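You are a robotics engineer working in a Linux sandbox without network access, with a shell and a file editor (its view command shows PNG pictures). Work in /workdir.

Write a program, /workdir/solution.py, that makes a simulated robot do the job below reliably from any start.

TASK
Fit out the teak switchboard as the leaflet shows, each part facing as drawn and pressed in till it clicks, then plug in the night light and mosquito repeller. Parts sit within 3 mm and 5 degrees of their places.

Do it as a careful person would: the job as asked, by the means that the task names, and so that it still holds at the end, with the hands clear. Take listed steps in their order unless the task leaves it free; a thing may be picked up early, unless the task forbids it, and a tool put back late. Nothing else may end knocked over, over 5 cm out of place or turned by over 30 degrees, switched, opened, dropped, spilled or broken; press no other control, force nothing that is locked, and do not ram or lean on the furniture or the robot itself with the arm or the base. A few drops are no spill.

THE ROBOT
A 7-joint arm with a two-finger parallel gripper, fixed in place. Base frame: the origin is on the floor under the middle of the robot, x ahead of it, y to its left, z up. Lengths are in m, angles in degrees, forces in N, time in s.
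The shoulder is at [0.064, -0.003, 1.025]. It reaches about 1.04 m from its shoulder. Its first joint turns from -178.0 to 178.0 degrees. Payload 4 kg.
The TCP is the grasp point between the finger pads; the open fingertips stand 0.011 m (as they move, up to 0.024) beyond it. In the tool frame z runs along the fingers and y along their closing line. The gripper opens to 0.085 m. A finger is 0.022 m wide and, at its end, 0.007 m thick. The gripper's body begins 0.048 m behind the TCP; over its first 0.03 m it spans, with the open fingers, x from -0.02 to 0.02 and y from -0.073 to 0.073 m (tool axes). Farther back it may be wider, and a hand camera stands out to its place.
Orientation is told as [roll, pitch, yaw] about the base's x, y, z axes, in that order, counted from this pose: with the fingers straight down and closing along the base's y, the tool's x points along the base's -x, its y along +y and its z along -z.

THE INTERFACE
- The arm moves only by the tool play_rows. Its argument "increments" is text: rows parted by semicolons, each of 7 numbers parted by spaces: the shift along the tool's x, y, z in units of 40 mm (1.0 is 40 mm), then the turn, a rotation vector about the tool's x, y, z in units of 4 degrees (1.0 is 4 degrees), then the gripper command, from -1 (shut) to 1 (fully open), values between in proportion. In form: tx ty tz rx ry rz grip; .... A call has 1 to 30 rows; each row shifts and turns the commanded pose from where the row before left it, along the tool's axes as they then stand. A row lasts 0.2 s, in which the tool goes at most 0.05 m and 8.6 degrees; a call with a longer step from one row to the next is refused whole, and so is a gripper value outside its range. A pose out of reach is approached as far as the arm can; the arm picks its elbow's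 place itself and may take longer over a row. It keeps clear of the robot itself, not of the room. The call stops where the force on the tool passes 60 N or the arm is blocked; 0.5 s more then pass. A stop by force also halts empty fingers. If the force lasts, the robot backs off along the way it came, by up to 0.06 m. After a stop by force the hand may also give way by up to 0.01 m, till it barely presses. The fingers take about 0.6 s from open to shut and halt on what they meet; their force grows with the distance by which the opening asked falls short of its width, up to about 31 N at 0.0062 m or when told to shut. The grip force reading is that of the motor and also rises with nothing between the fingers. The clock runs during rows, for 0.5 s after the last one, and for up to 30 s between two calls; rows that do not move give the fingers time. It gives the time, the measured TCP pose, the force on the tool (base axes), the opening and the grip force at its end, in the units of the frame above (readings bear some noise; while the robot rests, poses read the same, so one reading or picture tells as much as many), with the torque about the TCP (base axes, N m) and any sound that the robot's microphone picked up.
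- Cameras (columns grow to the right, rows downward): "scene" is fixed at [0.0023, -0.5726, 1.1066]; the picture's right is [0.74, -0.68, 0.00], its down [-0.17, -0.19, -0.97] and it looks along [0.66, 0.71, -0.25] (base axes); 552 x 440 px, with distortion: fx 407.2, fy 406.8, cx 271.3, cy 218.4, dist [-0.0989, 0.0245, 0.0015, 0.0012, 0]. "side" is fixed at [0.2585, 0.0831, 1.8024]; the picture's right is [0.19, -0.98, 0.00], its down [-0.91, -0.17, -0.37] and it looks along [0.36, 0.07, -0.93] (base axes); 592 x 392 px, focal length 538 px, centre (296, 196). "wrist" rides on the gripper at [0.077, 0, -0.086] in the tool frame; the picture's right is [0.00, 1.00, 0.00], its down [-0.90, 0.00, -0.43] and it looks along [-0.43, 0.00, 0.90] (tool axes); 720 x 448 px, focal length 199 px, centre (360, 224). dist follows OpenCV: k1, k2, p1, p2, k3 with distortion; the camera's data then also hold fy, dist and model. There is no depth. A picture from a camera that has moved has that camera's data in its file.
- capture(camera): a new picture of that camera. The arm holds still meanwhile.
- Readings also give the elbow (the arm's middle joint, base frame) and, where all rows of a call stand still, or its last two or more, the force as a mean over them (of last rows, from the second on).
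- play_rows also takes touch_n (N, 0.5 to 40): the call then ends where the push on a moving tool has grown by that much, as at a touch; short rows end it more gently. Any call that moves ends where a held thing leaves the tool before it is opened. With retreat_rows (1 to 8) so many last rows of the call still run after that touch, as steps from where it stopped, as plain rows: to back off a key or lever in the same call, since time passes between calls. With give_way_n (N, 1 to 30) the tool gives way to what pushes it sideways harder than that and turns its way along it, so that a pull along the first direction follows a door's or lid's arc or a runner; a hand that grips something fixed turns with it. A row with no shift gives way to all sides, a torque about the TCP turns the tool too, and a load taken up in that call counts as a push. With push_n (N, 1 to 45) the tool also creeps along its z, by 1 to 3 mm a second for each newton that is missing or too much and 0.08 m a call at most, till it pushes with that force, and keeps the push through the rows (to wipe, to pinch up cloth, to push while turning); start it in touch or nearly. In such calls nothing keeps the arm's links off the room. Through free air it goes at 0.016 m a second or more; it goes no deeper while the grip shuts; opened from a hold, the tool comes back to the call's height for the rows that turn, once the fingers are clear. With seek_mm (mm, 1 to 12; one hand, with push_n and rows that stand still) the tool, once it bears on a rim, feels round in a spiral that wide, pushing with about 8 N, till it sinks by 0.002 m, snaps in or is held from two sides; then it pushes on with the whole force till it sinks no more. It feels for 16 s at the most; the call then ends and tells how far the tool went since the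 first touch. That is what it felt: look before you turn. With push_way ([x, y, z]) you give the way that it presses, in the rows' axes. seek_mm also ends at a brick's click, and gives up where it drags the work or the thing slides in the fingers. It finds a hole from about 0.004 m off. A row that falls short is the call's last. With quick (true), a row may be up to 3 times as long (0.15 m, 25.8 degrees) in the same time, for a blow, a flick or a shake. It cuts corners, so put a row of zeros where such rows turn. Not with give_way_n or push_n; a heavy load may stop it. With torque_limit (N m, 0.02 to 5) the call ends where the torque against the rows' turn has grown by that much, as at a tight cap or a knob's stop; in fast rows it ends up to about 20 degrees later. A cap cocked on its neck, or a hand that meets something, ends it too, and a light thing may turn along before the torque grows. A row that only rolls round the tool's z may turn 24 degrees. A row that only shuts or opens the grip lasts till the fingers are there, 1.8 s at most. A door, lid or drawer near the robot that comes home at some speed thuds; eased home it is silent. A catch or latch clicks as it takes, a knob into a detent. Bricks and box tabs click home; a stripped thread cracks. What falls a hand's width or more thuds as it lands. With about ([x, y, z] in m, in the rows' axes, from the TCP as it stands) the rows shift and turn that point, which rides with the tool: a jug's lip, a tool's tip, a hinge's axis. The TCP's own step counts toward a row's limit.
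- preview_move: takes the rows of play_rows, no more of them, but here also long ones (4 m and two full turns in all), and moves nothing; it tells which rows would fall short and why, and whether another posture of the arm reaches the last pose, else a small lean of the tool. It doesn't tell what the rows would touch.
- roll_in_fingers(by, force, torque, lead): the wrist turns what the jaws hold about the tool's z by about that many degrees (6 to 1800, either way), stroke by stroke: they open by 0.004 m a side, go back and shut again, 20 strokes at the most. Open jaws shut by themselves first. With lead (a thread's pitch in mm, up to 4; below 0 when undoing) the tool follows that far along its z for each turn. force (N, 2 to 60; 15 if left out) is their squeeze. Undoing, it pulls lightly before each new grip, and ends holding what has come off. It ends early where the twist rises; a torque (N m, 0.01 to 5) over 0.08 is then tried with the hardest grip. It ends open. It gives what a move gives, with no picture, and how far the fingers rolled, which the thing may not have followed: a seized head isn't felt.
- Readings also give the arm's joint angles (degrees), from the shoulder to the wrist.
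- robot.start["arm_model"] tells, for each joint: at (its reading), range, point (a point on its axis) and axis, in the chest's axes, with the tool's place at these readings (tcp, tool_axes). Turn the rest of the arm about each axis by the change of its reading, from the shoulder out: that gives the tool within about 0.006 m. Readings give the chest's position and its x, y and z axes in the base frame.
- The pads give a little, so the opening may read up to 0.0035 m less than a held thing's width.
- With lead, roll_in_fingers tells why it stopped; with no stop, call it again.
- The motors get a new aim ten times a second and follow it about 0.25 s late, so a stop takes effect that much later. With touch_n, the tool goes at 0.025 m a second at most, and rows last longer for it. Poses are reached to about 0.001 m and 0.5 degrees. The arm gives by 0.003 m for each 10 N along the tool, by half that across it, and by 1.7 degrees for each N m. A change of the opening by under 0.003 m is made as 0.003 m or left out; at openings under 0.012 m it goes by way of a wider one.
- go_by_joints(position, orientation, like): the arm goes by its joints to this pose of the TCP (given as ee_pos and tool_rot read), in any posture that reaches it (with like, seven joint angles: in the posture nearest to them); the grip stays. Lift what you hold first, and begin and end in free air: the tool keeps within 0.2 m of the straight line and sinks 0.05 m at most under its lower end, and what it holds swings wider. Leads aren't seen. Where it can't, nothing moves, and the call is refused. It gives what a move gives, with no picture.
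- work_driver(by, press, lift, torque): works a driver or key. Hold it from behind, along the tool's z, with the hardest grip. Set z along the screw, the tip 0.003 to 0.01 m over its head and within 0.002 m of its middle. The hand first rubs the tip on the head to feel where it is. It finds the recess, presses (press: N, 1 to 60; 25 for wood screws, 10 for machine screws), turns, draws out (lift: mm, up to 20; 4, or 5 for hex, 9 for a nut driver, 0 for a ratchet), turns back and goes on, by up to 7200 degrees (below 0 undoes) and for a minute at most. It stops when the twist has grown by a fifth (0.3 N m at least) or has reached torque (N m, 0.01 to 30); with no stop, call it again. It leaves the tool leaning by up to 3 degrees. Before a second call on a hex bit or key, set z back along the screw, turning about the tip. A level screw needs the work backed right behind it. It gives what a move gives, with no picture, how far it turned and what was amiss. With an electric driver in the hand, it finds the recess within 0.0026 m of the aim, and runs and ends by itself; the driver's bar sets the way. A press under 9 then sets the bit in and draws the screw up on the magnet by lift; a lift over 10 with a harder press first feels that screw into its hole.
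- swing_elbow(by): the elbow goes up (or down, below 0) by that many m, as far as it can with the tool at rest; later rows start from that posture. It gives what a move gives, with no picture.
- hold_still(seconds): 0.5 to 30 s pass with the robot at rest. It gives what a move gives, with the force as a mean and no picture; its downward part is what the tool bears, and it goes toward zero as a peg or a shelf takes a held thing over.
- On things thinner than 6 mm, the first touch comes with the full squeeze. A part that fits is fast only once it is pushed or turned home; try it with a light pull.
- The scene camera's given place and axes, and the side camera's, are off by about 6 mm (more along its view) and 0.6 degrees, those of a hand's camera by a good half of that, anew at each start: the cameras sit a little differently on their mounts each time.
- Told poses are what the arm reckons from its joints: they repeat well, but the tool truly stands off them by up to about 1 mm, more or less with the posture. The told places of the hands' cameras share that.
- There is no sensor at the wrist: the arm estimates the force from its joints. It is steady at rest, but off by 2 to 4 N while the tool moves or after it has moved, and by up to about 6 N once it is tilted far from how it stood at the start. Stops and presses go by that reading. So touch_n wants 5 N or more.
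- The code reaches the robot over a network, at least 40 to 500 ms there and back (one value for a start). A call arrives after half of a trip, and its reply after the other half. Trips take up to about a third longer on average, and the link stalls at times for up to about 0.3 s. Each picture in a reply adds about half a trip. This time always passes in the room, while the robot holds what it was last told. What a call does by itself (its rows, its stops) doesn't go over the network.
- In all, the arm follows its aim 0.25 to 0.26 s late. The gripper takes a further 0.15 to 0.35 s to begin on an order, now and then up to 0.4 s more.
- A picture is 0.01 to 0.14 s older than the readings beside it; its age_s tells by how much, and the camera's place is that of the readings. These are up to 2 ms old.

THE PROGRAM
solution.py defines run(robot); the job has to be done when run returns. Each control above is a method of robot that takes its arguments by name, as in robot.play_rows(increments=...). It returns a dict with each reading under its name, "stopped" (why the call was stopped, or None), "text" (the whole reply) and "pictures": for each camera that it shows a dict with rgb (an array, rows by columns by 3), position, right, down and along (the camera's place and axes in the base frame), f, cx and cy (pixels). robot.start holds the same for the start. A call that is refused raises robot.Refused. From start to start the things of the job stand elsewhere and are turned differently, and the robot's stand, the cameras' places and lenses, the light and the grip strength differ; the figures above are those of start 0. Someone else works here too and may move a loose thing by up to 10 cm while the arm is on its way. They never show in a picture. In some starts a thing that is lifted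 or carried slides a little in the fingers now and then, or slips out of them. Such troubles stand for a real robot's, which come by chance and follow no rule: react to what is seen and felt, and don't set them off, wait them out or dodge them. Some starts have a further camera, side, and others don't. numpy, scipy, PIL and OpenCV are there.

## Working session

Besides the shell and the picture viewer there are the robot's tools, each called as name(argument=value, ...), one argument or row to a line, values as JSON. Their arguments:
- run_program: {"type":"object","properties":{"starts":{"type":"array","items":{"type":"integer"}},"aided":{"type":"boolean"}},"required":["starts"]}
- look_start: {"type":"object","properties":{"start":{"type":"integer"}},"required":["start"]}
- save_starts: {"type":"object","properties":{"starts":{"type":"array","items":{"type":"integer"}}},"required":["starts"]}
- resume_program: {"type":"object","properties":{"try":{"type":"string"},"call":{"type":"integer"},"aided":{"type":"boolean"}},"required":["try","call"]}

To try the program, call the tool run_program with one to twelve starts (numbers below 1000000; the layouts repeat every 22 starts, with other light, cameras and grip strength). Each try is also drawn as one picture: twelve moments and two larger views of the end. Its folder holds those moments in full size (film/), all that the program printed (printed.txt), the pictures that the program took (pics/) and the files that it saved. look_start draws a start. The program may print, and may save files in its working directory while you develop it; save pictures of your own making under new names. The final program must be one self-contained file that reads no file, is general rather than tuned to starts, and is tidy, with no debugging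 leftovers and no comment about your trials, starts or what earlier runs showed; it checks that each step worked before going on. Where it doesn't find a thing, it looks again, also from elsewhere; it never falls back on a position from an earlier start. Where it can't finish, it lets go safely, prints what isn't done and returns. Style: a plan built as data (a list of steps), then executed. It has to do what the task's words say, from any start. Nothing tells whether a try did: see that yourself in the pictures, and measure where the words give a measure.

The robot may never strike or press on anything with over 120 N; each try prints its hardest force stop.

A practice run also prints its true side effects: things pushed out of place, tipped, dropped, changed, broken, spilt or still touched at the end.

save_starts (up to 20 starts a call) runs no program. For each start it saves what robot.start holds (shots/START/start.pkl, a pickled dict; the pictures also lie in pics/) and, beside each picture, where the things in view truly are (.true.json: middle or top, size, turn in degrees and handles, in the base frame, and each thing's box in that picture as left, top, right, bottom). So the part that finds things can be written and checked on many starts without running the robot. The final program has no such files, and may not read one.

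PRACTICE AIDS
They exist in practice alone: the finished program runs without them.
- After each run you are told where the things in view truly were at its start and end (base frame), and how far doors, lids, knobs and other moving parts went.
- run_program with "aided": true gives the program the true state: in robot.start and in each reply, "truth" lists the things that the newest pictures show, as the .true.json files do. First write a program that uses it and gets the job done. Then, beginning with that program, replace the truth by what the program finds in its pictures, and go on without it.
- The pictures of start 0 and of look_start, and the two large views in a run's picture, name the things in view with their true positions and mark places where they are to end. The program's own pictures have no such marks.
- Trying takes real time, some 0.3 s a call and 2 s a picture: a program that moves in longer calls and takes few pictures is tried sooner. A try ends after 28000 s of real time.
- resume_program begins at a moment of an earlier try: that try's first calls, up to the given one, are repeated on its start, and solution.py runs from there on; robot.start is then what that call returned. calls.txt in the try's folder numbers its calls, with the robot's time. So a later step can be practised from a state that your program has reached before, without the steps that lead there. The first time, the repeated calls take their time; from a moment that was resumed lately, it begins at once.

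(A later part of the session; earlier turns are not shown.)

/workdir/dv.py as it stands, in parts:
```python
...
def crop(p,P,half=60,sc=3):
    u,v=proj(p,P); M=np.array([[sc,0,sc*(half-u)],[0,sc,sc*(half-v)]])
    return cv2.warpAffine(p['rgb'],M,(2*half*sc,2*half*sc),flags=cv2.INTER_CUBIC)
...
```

```bash
cd /workdir && cat src/00_head.py src/30_arm.py && grep -n "hand_boxes\|hand_solids\|def fingertip" src/*.py
```

```text
"""Fit out the teak switchboard as the leaflet shows, then plug in the night light and the mosquito repeller.

The hand camera finds the board and the loose parts by fitting shape models to its pictures. Each part is
fetched (and laid down and taken anew until it can be held the right way), lined up over its place by sight,
let in, pressed home and checked. The order of the work is the list PLAN at the end of the file.
Models are given in millimetres, all else in metres; poses are 4 x 4 matrices in the robot's base frame.
"""
import itertools
from collections import Counter, namedtuple
from contextlib import suppress
from copy import copy
from functools import cache, cached_property

import cv2
import numpy as np
from scipy.ndimage import gaussian_filter
from scipy.optimize import linear_sum_assignment
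from scipy.spatial import ConvexHull
from scipy.spatial.transform import Rotation

MM = 0.001
X, Y, Z = np.eye(3)


class Trouble(Exception):
    """Something did not go as meant; the text says what."""


# ---------------------------------------------------------------- poses

def pose(position=(0, 0, 0), rotation=None):
    T = np.eye(4)
    T[:3, 3] = position
    if rotation is not None:
        T[:3, :3] = rotation
    return T


def turn(axis, degrees):
    return Rotation.from_rotvec(np.asarray(axis, float) * np.radians(degrees)).as_matrix()


def inverse(T):
    return pose(-T[:3, :3].T @ T[:3, 3], T[:3, :3].T)


def apply(T, points):
    return np.asarray(points) @ T[:3, :3].T + T[:3, 3]


def shifted(T, by):
    return pose(by) @ T


def from_twist(twist):
    return pose(twist[:3], Rotation.from_rotvec(twist[3:]).as_matrix())


def to_twist(T):
    return np.r_[T[:3, 3], Rotation.from_matrix(T[:3, :3]).as_rotvec()]


def heading_of(direction):
    return np.degrees(np.arctan2(direction[1], direction[0]))


def level(T, height):
    return pose([*T[:2, 3], height], turn(Z, heading_of(T[:3, 0])))


def apart(A, B):
    """Distance (m) and angle (degrees) between two poses."""
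    twist = to_twist(inverse(A) @ B)
    return np.linalg.norm(twist[:3]), np.degrees(np.linalg.norm(twist[3:]))


def between(A, B, share):
    return A @ from_twist(to_twist(inverse(A) @ B) * share)


def unit(v):
    return v / np.linalg.norm(v, axis=-1, keepdims=True)


def ramp(value, start, end):
    """0 at the start and before it, 1 at the end and beyond."""
    return np.clip((value - start) / (end - start), 0, 1)


def sphere_points(n):
    k = np.arange(n) + 0.5
    z, a = 1 - 2 * k / n, np.pi * (1 + 5 ** 0.5) * k
    return np.c_[np.sqrt(1 - z * z) * np.cos(a), np.sqrt(1 - z * z) * np.sin(a), z]


# ---------------------------------------------------------------- arm

TOOL_ZERO = np.diag([-1.0, 1.0, -1.0])


def read_pose(reading):
    rotation = Rotation.from_euler("xyz", reading["tool_rot"], degrees=True).as_matrix()
    return pose(reading["ee_pos"], rotation @ TOOL_ZERO)


def aim(heading, lean=0.0):
    """Tool axes: fingers down, the camera on the side of the heading, the fingers leaning that way (degrees)."""
    return turn(Z, heading) @ turn(Y, -lean) @ np.diag([1.0, -1.0, -1.0])


class Kinematics:
    """The arm's joints, from the model that the robot gives at the start."""

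    def __init__(self, start):
        model = start["arm_model"]
        self.zero, self.limits = np.radians(model["at"]), np.radians(model["range"])
        self.points = np.array(model["point"]) + start["chest position"]
        self.axes = unit(np.array(model["axis"]))
        self.cross = np.array([np.cross(np.eye(3), axis) for axis in self.axes])
        self.tool = read_pose(start)
        self.shoulder = self.points[1]
        self.upper = np.linalg.norm(self.points[3] - self.points[1])
        self.fore = np.linalg.norm(self.points[5] - self.points[3])
        self.hand = np.linalg.norm(self.tool[:3, 3] - self.points[5])

    def forward(self, joints):
        T, points, axes = np.eye(4), [], []
        for point, axis, K, angle in zip(self.points, self.axes, self.cross, joints - self.zero):
            points.append(apply(T, point))
            axes.append(T[:3, :3] @ axis)
            R = np.eye(3) + np.sin(angle) * K + (1 - np.cos(angle)) * K @ K
            T = T @ pose(point - R @ point, R)
        return T @ self.tool, np.array(points), np.array(axes)

    def postures(self, goals):
        """For many tool poses, nearly the joints that reach them with the elbow up."""
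        wrist = goals[:, :3, 3] - self.hand * goals[:, :3, 2] - self.shoulder
        span = np.linalg.norm(wrist, axis=1)
        bend = np.arccos(np.clip((span ** 2 - self.upper ** 2 - self.fore ** 2) / (2 * self.upper * self.fore), -1, 1))
        swing = np.arctan2(wrist[:, 1], wrist[:, 0])
        lift = np.arccos(wrist[:, 2] / span) - np.arcsin(self.fore * np.sin(bend) / span)
        R = Rotation.from_euler("ZY", np.c_[swing, lift + bend]).inv().as_matrix() @ goals[:, :3, :3]
        return np.c_[swing, lift, 0 * lift, bend, -np.arctan2(R[:, 1, 2], R[:, 0, 2]),
                     np.arccos(R[:, 2, 2].clip(-1, 1)), np.arctan2(R[:, 2, 1], R[:, 2, 0])]

    def strain(self, goals):
        """A cost for poses near the joints' ends or with a straight wrist; infinite for those out of reach."""
        bend, roll, pitch, spin = np.degrees(abs(self.postures(goals)[:, 3:])).T
        twist = np.minimum(np.maximum(roll, spin), 180 - np.minimum(roll, spin))
        cost = 2 * (ramp(bend, 35, 15) + ramp(bend, 125, 138) + ramp(pitch, 100, 110)) + 5 * ramp(pitch, 30, 8)
        return np.where((bend > 15) & (bend < 138) & (pitch < 110) & (twist < 168), cost + 4 * ramp(twist, 155, 168), np.inf)

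    def raised(self, goal, height):
        """The pose lifted to a height, and drawn in if the arm does not reach that far up there."""
        up, inward = shifted(goal, Z * max(0, height - goal[2, 3])), unit((self.shoulder - goal[:3, 3]) * [1, 1, 0])
        tries = np.array([shifted(up, inward * by) for by in np.arange(0, 0.1, 0.01)])
        return tries[np.isfinite(self.strain(tries)).argmax()]

    def solve(self, goal, near):
        """The joints for a pose that are nearest to the given ones and well within their ranges, or None."""
        straight, found = self.postures(goal[None])[0], []
        for joints in (straight, straight * [1, 1, 1, 1, 1, -1, 1] + [0, 0, 0, 0, np.pi, 0, np.pi]):
            joints = self.polish(joints, goal)
            if joints is not None:
                spare = np.degrees(np.ptp(self.limits, axis=1) / 2 - abs(joints - self.limits.mean(1)))
                if spare.min() > 3:
                    way = abs(joints - near) @ [1, 1, 1, 1, 1, 1, 0.3] + abs(joints[4])
                    found.append((way + 20 * ramp(spare[[4, 6]].min(), 15, 3), joints))
        return min(found, key=lambda pair: pair[0])[1] if found else None

    def polish(self, joints, goal):
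        for _ in range(12):
            reached, points, axes = self.forward(joints)
            twist = Rotation.from_matrix(goal[:3, :3] @ reached[:3, :3].T).as_rotvec()
            error = np.r_[goal[:3, 3] - reached[:3, 3], 0.3 * twist]
            if np.linalg.norm(error) < 3e-4:
                return wrap(joints)
            J = np.vstack([np.cross(axes, reached[:3, 3] - points).T, 0.3 * axes.T]) * [1, 1, 0.3, 1, 1, 1, 1]
            joints = joints + J.T @ np.linalg.solve(J @ J.T + 1e-5 * np.eye(6), error) * [1, 1, 0.3, 1, 1, 1, 1]
        return None


def wrap(angle):
    return (angle + np.pi) % (2 * np.pi) - np.pi


class Arm:
    """The robot's controls in terms of tool poses."""

    def __init__(self, robot):
        self.robot, self.kinematics, self.grip, self.clicked = robot, Kinematics(robot.start), 1.0, False
        self.take(robot.start)

    def take(self, reading):
        self.reading, self.tool = reading, read_pose(reading)
        self.joints, self.opening = np.radians(reading["joint angles"]), reading["opening"]
        self.clicked |= any(word in str(reading.get("heard")) for word in ("snap", "click"))
        return reading

    def rows(self, start, goal, step):
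        distance, angle = apart(start, goal)
        count = int(max(1, np.ceil(distance / step), np.ceil(angle / min(8.0, 1 + 500 * step))))
        poses = [between(start, goal, i / count) for i in range(count + 1)]
        return [to_twist(inverse(a) @ b) for a, b in zip(poses, poses[1:])]

    def play(self, rows, **options):
        """Play rows of shift and turn; tell whether they were stopped."""
        scale = np.repeat([1 / 0.04, np.degrees(1) / 4], 3)
        lines = [" ".join(f"{v:.5f}" for v in (*(row * scale), self.grip)) for row in rows]
        for first in range(0, len(lines), 30):
            try:
                reading = self.robot.play_rows(increments="; ".join(lines[first:first + 30]), **options)
            except self.robot.Refused as refusal:
                raise Trouble(f"a move was refused: {refusal}") from refusal
            if self.take(reading)["stopped"]:
                return True
        return False

    def glide(self, *goals, step=0.03, rest=1, **options):
        """Go along straight lines; tell whether something stopped the tool."""
        poses = [self.tool, *goals]
        rows = [row for a, b in zip(poses, poses[1:]) for row in self.rows(a, b, step)]
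        return self.play(rows + [np.zeros(6)] * rest, **options)

    def settle(self, goal, lift=6 * MM):
        """Come to a pose exactly. The joints stick on tiny moves, so each try comes down from above."""
        for _ in range(3):
            self.glide(shifted(goal, Z * lift), goal, step=2 * MM, rest=2)
            off = goal[:3, 3] - self.tool[:3, 3]
            if np.linalg.norm(off[:2]) < 0.35 * MM and abs(off[2]) < MM and apart(goal, self.tool)[1] < 0.5:
                return
        self.expect_at(goal, 3 * MM, 2.5)

    def swing(self, goal, joints, halvings=3):
        """Go by the joints; a way that bulges too much for the robot to take at once is gone in halves."""
        angles = Rotation.from_matrix(goal[:3, :3] @ TOOL_ZERO).as_euler("xyz", degrees=True)
        try:
            return self.take(self.robot.go_by_joints(position=goal[:3, 3].tolist(), orientation=angles.tolist(),
                                                     like=np.degrees(joints).tolist()))["stopped"]
        except self.robot.Refused as refusal:
            if not halvings:
                raise Trouble(f"a move was refused: {refusal}") from refusal
        middle = (self.joints + joints) / 2
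        return self.swing(self.kinematics.forward(middle)[0], middle, halvings - 1) or self.swing(goal, joints, halvings - 1)

    def expect_at(self, goal, distance, angle):
        if np.any(np.greater(apart(self.tool, goal), (distance, angle))):
            raise Trouble("the arm does not get where it is sent")

    def must(self, stopped):
        if stopped:
            raise Trouble(f"the arm was stopped: {self.reading['stopped']}")

    def open_to(self, opening):
        grip = float(np.clip(opening / 0.0425 - 1, -1, 1))
        if grip != self.grip:
            self.grip = grip
            self.play([np.zeros(6)])
src/15_models.py:97:def fingertip(opening):
src/15_models.py:102:def hand_boxes(opening):
src/15_models.py:111:def hand_solids(opening, margin):
src/15_models.py:114:    boxes = [*hand_boxes(opening)[:4], (-20, 20, -73, 73, -105, -53), (-36, 36, -38, 38, -145, -78)]
src/20_vision.py:30:        self.hand = [Thing("hand", Model(hand_solids(self.opening, camera.doubt)), self.tool)]
src/40_plan.py:7:    both = np.reshape([hand_boxes(narrow), hand_boxes(wide)], (2, -1, 3, 2)) * MM
```

View /workdir/runs/023_start39/wrist_x.png

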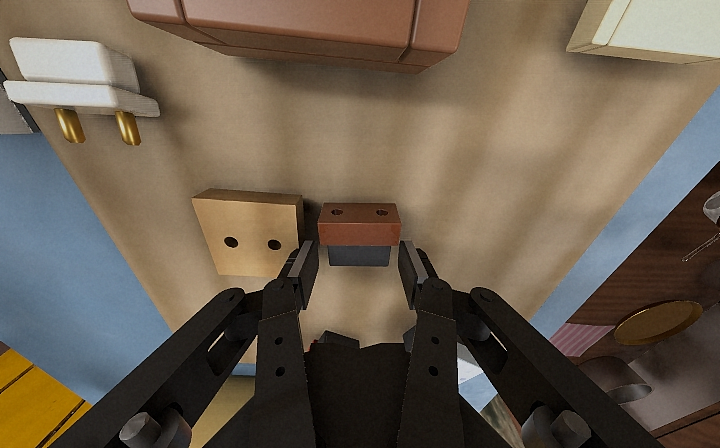

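```bash
cd /workdir && sed -n 85,147p src/15_models.py && cat t28.py && cat ed.py && cat b.sh
```

```text
MAT_Z, TABLE_Z = -44, -56
CASE = Model([block("teak", 336, 88, MAT_Z, 0, rounding=1), patch("grey", 305, 61.4, 0),
              *(patch("slot", 44.8 if i in (4, 8) else 20.8, 38.8, 0.1, x) for i, x in enumerate(SLOT_X))])
STANDS = Model([*(block("pine", 56, 56, MAT_Z, MAT_Z + 16, x, 42) for x in (-260, 245, 335)),
                *(block("teak", 10, 66, MAT_Z, MAT_Z + 8, x, -130) for x in (-98, 98))])
BENCH = Model([block("mat", 880, 340, TABLE_Z, MAT_Z, 0, -20), block("table", 1500, 600, TABLE_Z - 30, TABLE_Z, -70, 50),
               *STANDS.solids])
BASKET = Model([block("other", 260, 400, TABLE_Z, 38, -615, 53, rounding=10)])
LEAFLET = Model([block("other", 490, 30, 0, 325, 0, 15)])
LEAFLET_POSE = pose(np.array([0, 160, TABLE_Z]) * MM, turn(X, -33.5))


def fingertip(opening):
    """How far the fingertips stand beyond the TCP: they swing forward as they shut."""
    return np.sqrt(0.05715 ** 2 - (opening / 2 - 0.005) ** 2) - 0.0327


def hand_boxes(opening):
    """The hand as boxes (x0, x1, y0, y1, z0, z1) in the tool's axes; the first two are the fingers."""
    h, t = opening / 2 / MM, fingertip(opening) / MM
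    half = [(-11, 11, h, h + 7.5, t - 38, t), (-14, 14, h, h + 17, t - 52, t - 37), (-20, 20, 0, h + 31, -70, t - 48)]
    mirrored = [box for x0, x1, y0, y1, z0, z1 in half for box in ((x0, x1, y0, y1, z0, z1), (x0, x1, -y1, -y0, z0, z1))]
    return mirrored + [(-20, 20, -73, 73, -105, -60), (-36, 36, -38, 38, -145, -78), (-55, -36, -24, 24, -120, -82),
                       (62, 99, -18, 18, -114, -79), (36, 82, -46, 46, -165, -138), (-44, 44, -44, 44, -330, -145)]


def hand_solids(opening, margin):
    """What of the hand shows in its camera's pictures, grown by a margin (mm)."""
    h, t = opening / 2 / MM, fingertip(opening) / MM
    boxes = [*hand_boxes(opening)[:4], (-20, 20, -73, 73, -105, -53), (-36, 36, -38, 38, -145, -78)]
    shapes = [list(itertools.product(box[:2], box[2:4], box[4:])) for box in boxes]
    link = [(h - 3, t - 47), (h + 33, t - 47), (min(h - 3, 9), -58), (h + 33, -70)]
    shapes += [[(x, side * y, z) for x in (-20, 20) for y, z in link] for side in (1, -1)]
    corners = margin * np.array(list(itertools.product((-1, 1), repeat=3)))
    return [Solid("hand", (np.array(shape)[:, None] + corners).reshape(-1, 3)) for shape in shapes]


class Thing:
    """A model at a pose."""

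    def __init__(self, name, model, at):
        self.name, self.model, self.pose = name, model, at

    @property
    def middle(self):
        return apply(self.pose, self.model.middle)

    def at(self, new_pose):
        return Thing(self.name, self.model, new_pose)


def floor_under(point, bench):
    """The height that nothing near a point can lie below: the mat's or, from near its edge on, the table's."""
    mat = BENCH.solids[0]
    well_on = np.all((abs(apply(inverse(bench), point) - mat.middle) < mat.half - 0.03)[:2])
    return bench[2, 3] + (MAT_Z if well_on else TABLE_Z) * MM


def fixtures(bench):
    """What stands fast, given the pose of the mat."""
    return [Thing("bench", BENCH, bench), Thing("basket", BASKET, bench), Thing("leaflet", LEAFLET, bench @ LEAFLET_POSE)]


from lib import *
rng=np.random.default_rng(0)
for s in map(int,sys.argv[1:]):
    T={}
    for f in glob.glob(f'shots/{s}/pics/*.true.json'):
        for t in json.load(open(f))['things']: T[t['name']]=t
    fr=T['cover frame']; B=pose(fr['centre'],turn(Z,fr['yaw']))@pose([0,0.13,0.03])
    kin=Kinematics(pickle.load(open(f'shots/{s}/start.pkl','rb'))); loose=[]
    for k in ('porcelain fuse carrier','night light','mosquito repeller'):
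        t=T[k]; m=MODELS[NAME[k]]; R=np.eye(3)
        if t['tilt']>20 and k[0]=='p': R=turn(Z,t['yaw']+180*(s%2))@turn(Y,102)
        elif t['tilt']>20:
            rs=[r for r in [pose(rotation=turn(a,s*t['tilt'])) for s in (1,-1) for a in ([X] if t['tilt']>103 else [X,Y] if t['tilt']==90 else [Y])] if abs(np.degrees(np.arccos(r[2,2]))-t['tilt'])<9]; R=turn(Z,rng.uniform(0,360))@rs[rng.integers(len(rs))][:3,:3]
        else: R=turn(Z,t['yaw'])
        loose.append(Thing(NAME[k],m,pose(t['centre']-R@m.middle,R)))
    sol=list(CASE.solids); out=''; t0=time.time()
    for st in PLAN:
        by=np.array([SLOT_X[st.slot-1] if st.slot else 0,0,st.fitting.level])*MM; seat=B@pose(by)
        for th in [t for t in loose if t.name==st.part]:
            loose.remove(th); out+=' | '+st.part[:3]
            for k in range(5):
                m=Planner(kin,st.part,B,[Thing('board',Model(sol),B),*fixtures(B)],loose).fetch(th,seat,st.fitting.slack,[])
                if m.grasp is None: out+=f' FAIL'; break
                tl=lambda T: round(np.degrees(np.arccos(-(T@m.grasp[0])[2,2].clip(-1,1))))
                out+=f' [{m.cost:.0f} w{m.grasp[1]*1e3:.0f} c{m.grasp[3]:.0f} {tl(th.pose)}>{tl(m.place)}'+(f' r{(inverse(seat)@m.place)[2,3]*1e3:.0f}]' if m.final else ']')
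                th=th.at(m.place)
                if not m.final:
                    pl,rs=min(rests_of(st.part),key=lambda p:np.linalg.norm(p[0][2]-[0,0,0,p[0][2,3]]-m.place[2]*[1,1,1,0])); th=th.at(m.place@inverse(pl)@rs); out+=f'{np.degrees(np.arccos(rs[2,2])):.0f}'+'T'*(not np.allclose(pl,rs))
                if m.final: break
        sol+=[q.moved(by) for q in MODELS[st.part].solids]
    print(s,f'{time.time()-t0:.0f}s',out,flush=True)
def sub(f,a,b,c=1):
    import glob
    f=glob.glob(f'/workdir/src/{f}_*.py')[0] if f.isdigit() else f
    s=open(f).read(); assert s.count(a)>=1,(f,a); open(f,'w').write(s.replace(a,b) if c==0 else s.replace(a,b,c))
def block(f,start,end,new):
    import glob
    f=glob.glob(f'/workdir/src/{f}_*.py')[0]
    s=open(f).read(); i=s.index(start); j=s.index(end,i+1) if end else len(s); open(f,'w').write(s[:i]+new+s[j:])
#!/bin/bash
cd /workdir; cat src/[0-9]*.py > solution.py; for f in "$@"; do cat $f >> solution.py; done; python3 -c "import solution" && rm -f log.txt
```

```bash
cd /workdir && python3 -c "
from PIL import Image
im=Image.open('runs/023_start39/wrist_x.png').crop((230,190,490,360)).resize((1300,850),Image.LANCZOS)
import numpy as np
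a=np.asarray(im).astype(float)/255
a=(a**0.55*255).astype('uint8')
Image.fromarray(a).save('v/a.png')"; grep -l "met something" runs/02[12]*/printed.txt; grep -h "met something" runs/02[12]*/printed.txt
```

```text
runs/021_start51/printed.txt
runs/022_start39/printed.txt
runs/022_start46/printed.txt
rocker: the fingers met something on their way to the rocker
fuse module: the fingers met something on their way to the fuse module
fuse module: the fingers met something on their way to the fuse module
indicator: the fingers met something on their way to the indicator
```

View /workdir/v/a.png

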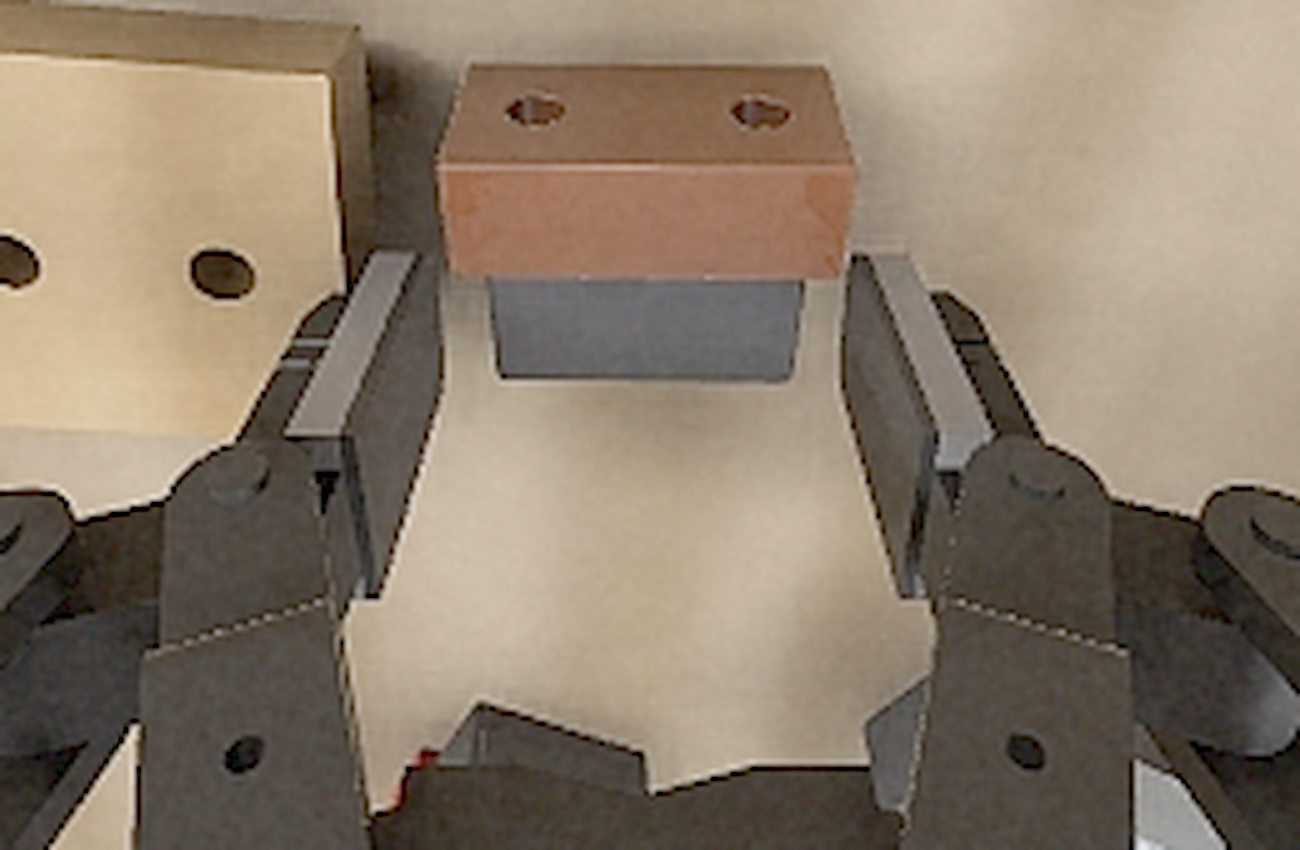

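```bash
cd /workdir; cat dev_log.py; cat ana.py
```

```text
# ---- DEV ONLY
import pickle,time,os,traceback,functools
np.set_printoptions(suppress=True,linewidth=200,precision=1)
LOG=open('log.txt','w'); ST=dict(n=0,t=0,truth=[],t0=time.time(),views=[],pics=0)
def log(*a): print(f"{ST['n']:4d} {ST['t']:5.0f}",*a,file=LOG,flush=True)
def tw(T): return (to_twist(T)*[1e3,1e3,1e3,57.3,57.3,57.3]).round(1)
KEY={'rocker':'rocker','fuse module':'fuse module','indicator':'indicator','fan regulator':'fan','two-pin socket':'two-pin','three-pin socket':'three-pin','cover frame':'cover','regulator cap':'regulator cap','fuse carrier':'porcelain','night light':'night','mosquito repeller':'mosq','board':'teak'}
def err(th):
    c=[t for t in ST['truth'] if t['name'].startswith(KEY[th.name])]
    if not c: return ''
    m=th.middle if th.name!='board' else apply(th.pose,CASE.middle)
    t=min(c,key=lambda t:np.linalg.norm(t['centre']-m))
    return f"ERR {((m-t['centre'])*1e3).round(1)} tilt {np.degrees(np.arccos(np.clip(th.pose[2,2],-1,1))):.1f}/{t['tilt']} yaw {heading_of(th.pose[:3,0]):.1f}/{t['yaw']}"
class Spy:
    def __init__(s,r): s.r,s.start,s.Refused=r,r.start,r.Refused
    def __getattr__(s,name):
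        f=getattr(s.r,name)
        def g(**k):
            ST['n']+=1
            try: r=f(**k)
            except s.Refused as e: log('REFUSED',name,e); raise
            ST['t']=r.get('time_s',ST['t'])
            if name=='capture': ST['truth']=r.get('truth',[]); ST['pics']+=1
            if r.get('heard'): log('  heard',r['heard'])
            if r.get('stopped') and 'as much as was asked' not in r['stopped']: log('  STOP',name,r['stopped'][:150],r.get('contact_force'))
            if name=='go_by_joints': log('  swing',np.round(k['like']),np.round(r['joint angles']))
            return r
        return g
def hook(cls,name,after):
    f=getattr(cls,name)
    def g(self,*a,**k):
        r=f(self,*a,**k); after(self,r,*a,**k); return r
    setattr(cls,name,g)
def tilt(T): return round(np.degrees(np.arccos(np.clip(-T[2,2],-1,1))))
hook(Lookout,'get_bearings',lambda s,r:log('bearings',tw(s.camera.error),s.board.pose[:3,3]*1e3,err(s.board),'bench',tw(inverse(s.board.pose)@s.bench),len(s.loose)))
hook(Lookout,'learn',lambda s,r,v,c:log('learn',tw(c[1]),round(c[2],2)))
hook(Lookout,'survey',lambda s,r,*a:log('survey',len(s.loose),len(s.wanted)))
hook(Lookout,'inspect',lambda s,r,p:log('inspect',p.name,(apply(inverse(s.bench),r[0].middle)*1e3).round(),'moved',np.round(np.multiply(apart(p.pose,r[0].pose),[1e3,1]),1),err(r[0]),r[2]))
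hook(Lookout,'touch',lambda s,r,*a:log('touch',round(r*1e3,1)))
hook(Lookout,'follow_board',lambda s,r,v:log('    board',r,tw(inverse(s.bench)@s.board.pose)[[0,1,5]]))
hook(Planner,'fetch',lambda s,m,p,seat,*a:m.grasp and log('plan',round(m.cost,1),'w',round(m.grasp[1]*1e3),'c',round(m.grasp[3],1),'y',m.grasp[0][:3,1],tilt(p.pose@m.grasp[0]),'>',tilt(m.place@m.grasp[0]),'final' if m.final else 'stage',(apply(inverse(seat if m.final else s.bench),m.place[:3,3])*1e3).round(),'ptilt',180-tilt(m.place)))
hook(Fitter,'pick',lambda s,r,p,v,g:log('picked',round(s.arm.opening*1e3,1),'refit',tw(inverse(p.pose)@s.taken_at),'short',(s.held.pose-inverse(g[0]))[:3,3]*1e3))
hook(Fitter,'let_go',lambda s,r:log('let go',tw(inverse(s.board.pose)@r.pose),s.arm.clicked))
hook(Fitter,'book',lambda s,r,st,p:log('FITTED',st.part,err(p.at(s.seat(st))),'real',round(time.time()-ST['t0']),'cpu',round(time.process_time()),'pics',ST['pics']))
_fh=fit_held
def fit_held(g,view):
    r,sh=_fh(g,view); c=inverse(view.tool); part=g[0]
    t=[t for t in ST['truth'] if t['name'].startswith(KEY[r.name])]; t=t and min(t,key=lambda t:np.linalg.norm(t['centre']-r.middle))
    log('    held d',(apply(c,r.middle)-apply(c,part.middle))*1e3,tw(c@r.pose@inverse(part.pose)@view.tool)[3:],'true d',t and (apply(c,t['centre'])-apply(c,part.middle))*1e3,'sh',round(sh,2),err(r)); return r,sh
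_id=identify
def identify(part,views,others):
    r=_id(part,views,others); log('    lead',round(r[1]*1e5,1),'share',r[0] and round(outline_share(r[0],views,others),2)); return r
_off=Fitter.offset
def offset(s,st,at):
    r=_off(s,st,at)
    if np.linalg.norm(r[0])<35: log('      off',r[0],round(r[1],1))
    return r
Fitter.offset=offset
_init=Trouble.__init__
def tinit(s,*a): log('TROUBLE',*a); _init(s,*a)
Trouble.__init__=tinit
def dump(s,name):
    d={k:v for k,v in s.__dict__.items() if k not in('arm','camera')}
    def plain(t): return t and (t.name,t.pose)
    d.update(board=plain(s.board),loose=[plain(t) for t in s.loose],held=plain(s.held))
    d['truth']=ST['truth']; d['tool']=s.arm.tool
    pickle.dump((d,s.camera.error,ST.get('mat'),s.camera.place,s.arm.kinematics.__dict__,s.arm.grip,s.arm.opening),open(name,'wb'))
_ct=colour_table
def colour_table(m,*a): ST['mat']=m; return _ct(m,*a)
_snap=Lookout.snap
def snap(s):
    os.makedirs('st',exist_ok=True); v=_snap(s); dump(s,f"st/{ST['n']:04d}.pkl"); return v
Lookout.snap=snap
_run=run
def run(robot):
    try: _run(Spy(robot))
    except Exception: log(traceback.format_exc()); raise
    finally: log('END real',round(time.time()-ST['t0']),'cpu',round(time.process_time()),'pics',ST['pics'])
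import re,sys,numpy as np,collections
np.set_printoptions(suppress=True,precision=1,linewidth=200)
for run in sys.argv[1:]:
    print('==',run); name=''; D=[]; out=''
    for l in open(f'runs/{run}/log.txt'):
        w=l[11:].strip(); arr=[np.array(x.split(),float) for x in re.findall(r'\[([-\d. e]+)\]',w)]
        if w.startswith('inspect'): name=w[8:w.index('[')-1]
        if w.startswith('held') and len(arr)>2: D.append((arr[0],arr[1],arr[2],float(re.search(r'sh ([-\d.]+)',w)[1])))
        if w.startswith('plan'): out+=' |'+re.sub(r'.*\] (\d+) > (\d+) (\w)\w+.*',r'\1>\2\3',w)
        if w.startswith('let go') and D:
            d,r,t,s=D[-1]; out+=f' n{len(D)} d{d[[0,2]]}r{r[1]:.0f} e{(d-t)[[0,2]]} s{s}'; D=[]
            if out.split('|')[-1].split()[0][-1]=='f': out+=f' y{arr[0][1]} z{arr[0][2]}'
        if w.startswith('touch'): out+=' t'+w.split()[1]
        if w.startswith('heard'): out+=' '+w.split()[1].upper()
        if w.startswith(('TROUBLE','REFUSED','STOP')): out+=' !'+w[:50]+'!'
        if w.startswith('survey'): out+=' SURVEY'
        if w.startswith(('FITTED','END','bearings')): print(l[:4],name[:7],out[:420],w if not w.startswith('FIT') else ''); out=''
```

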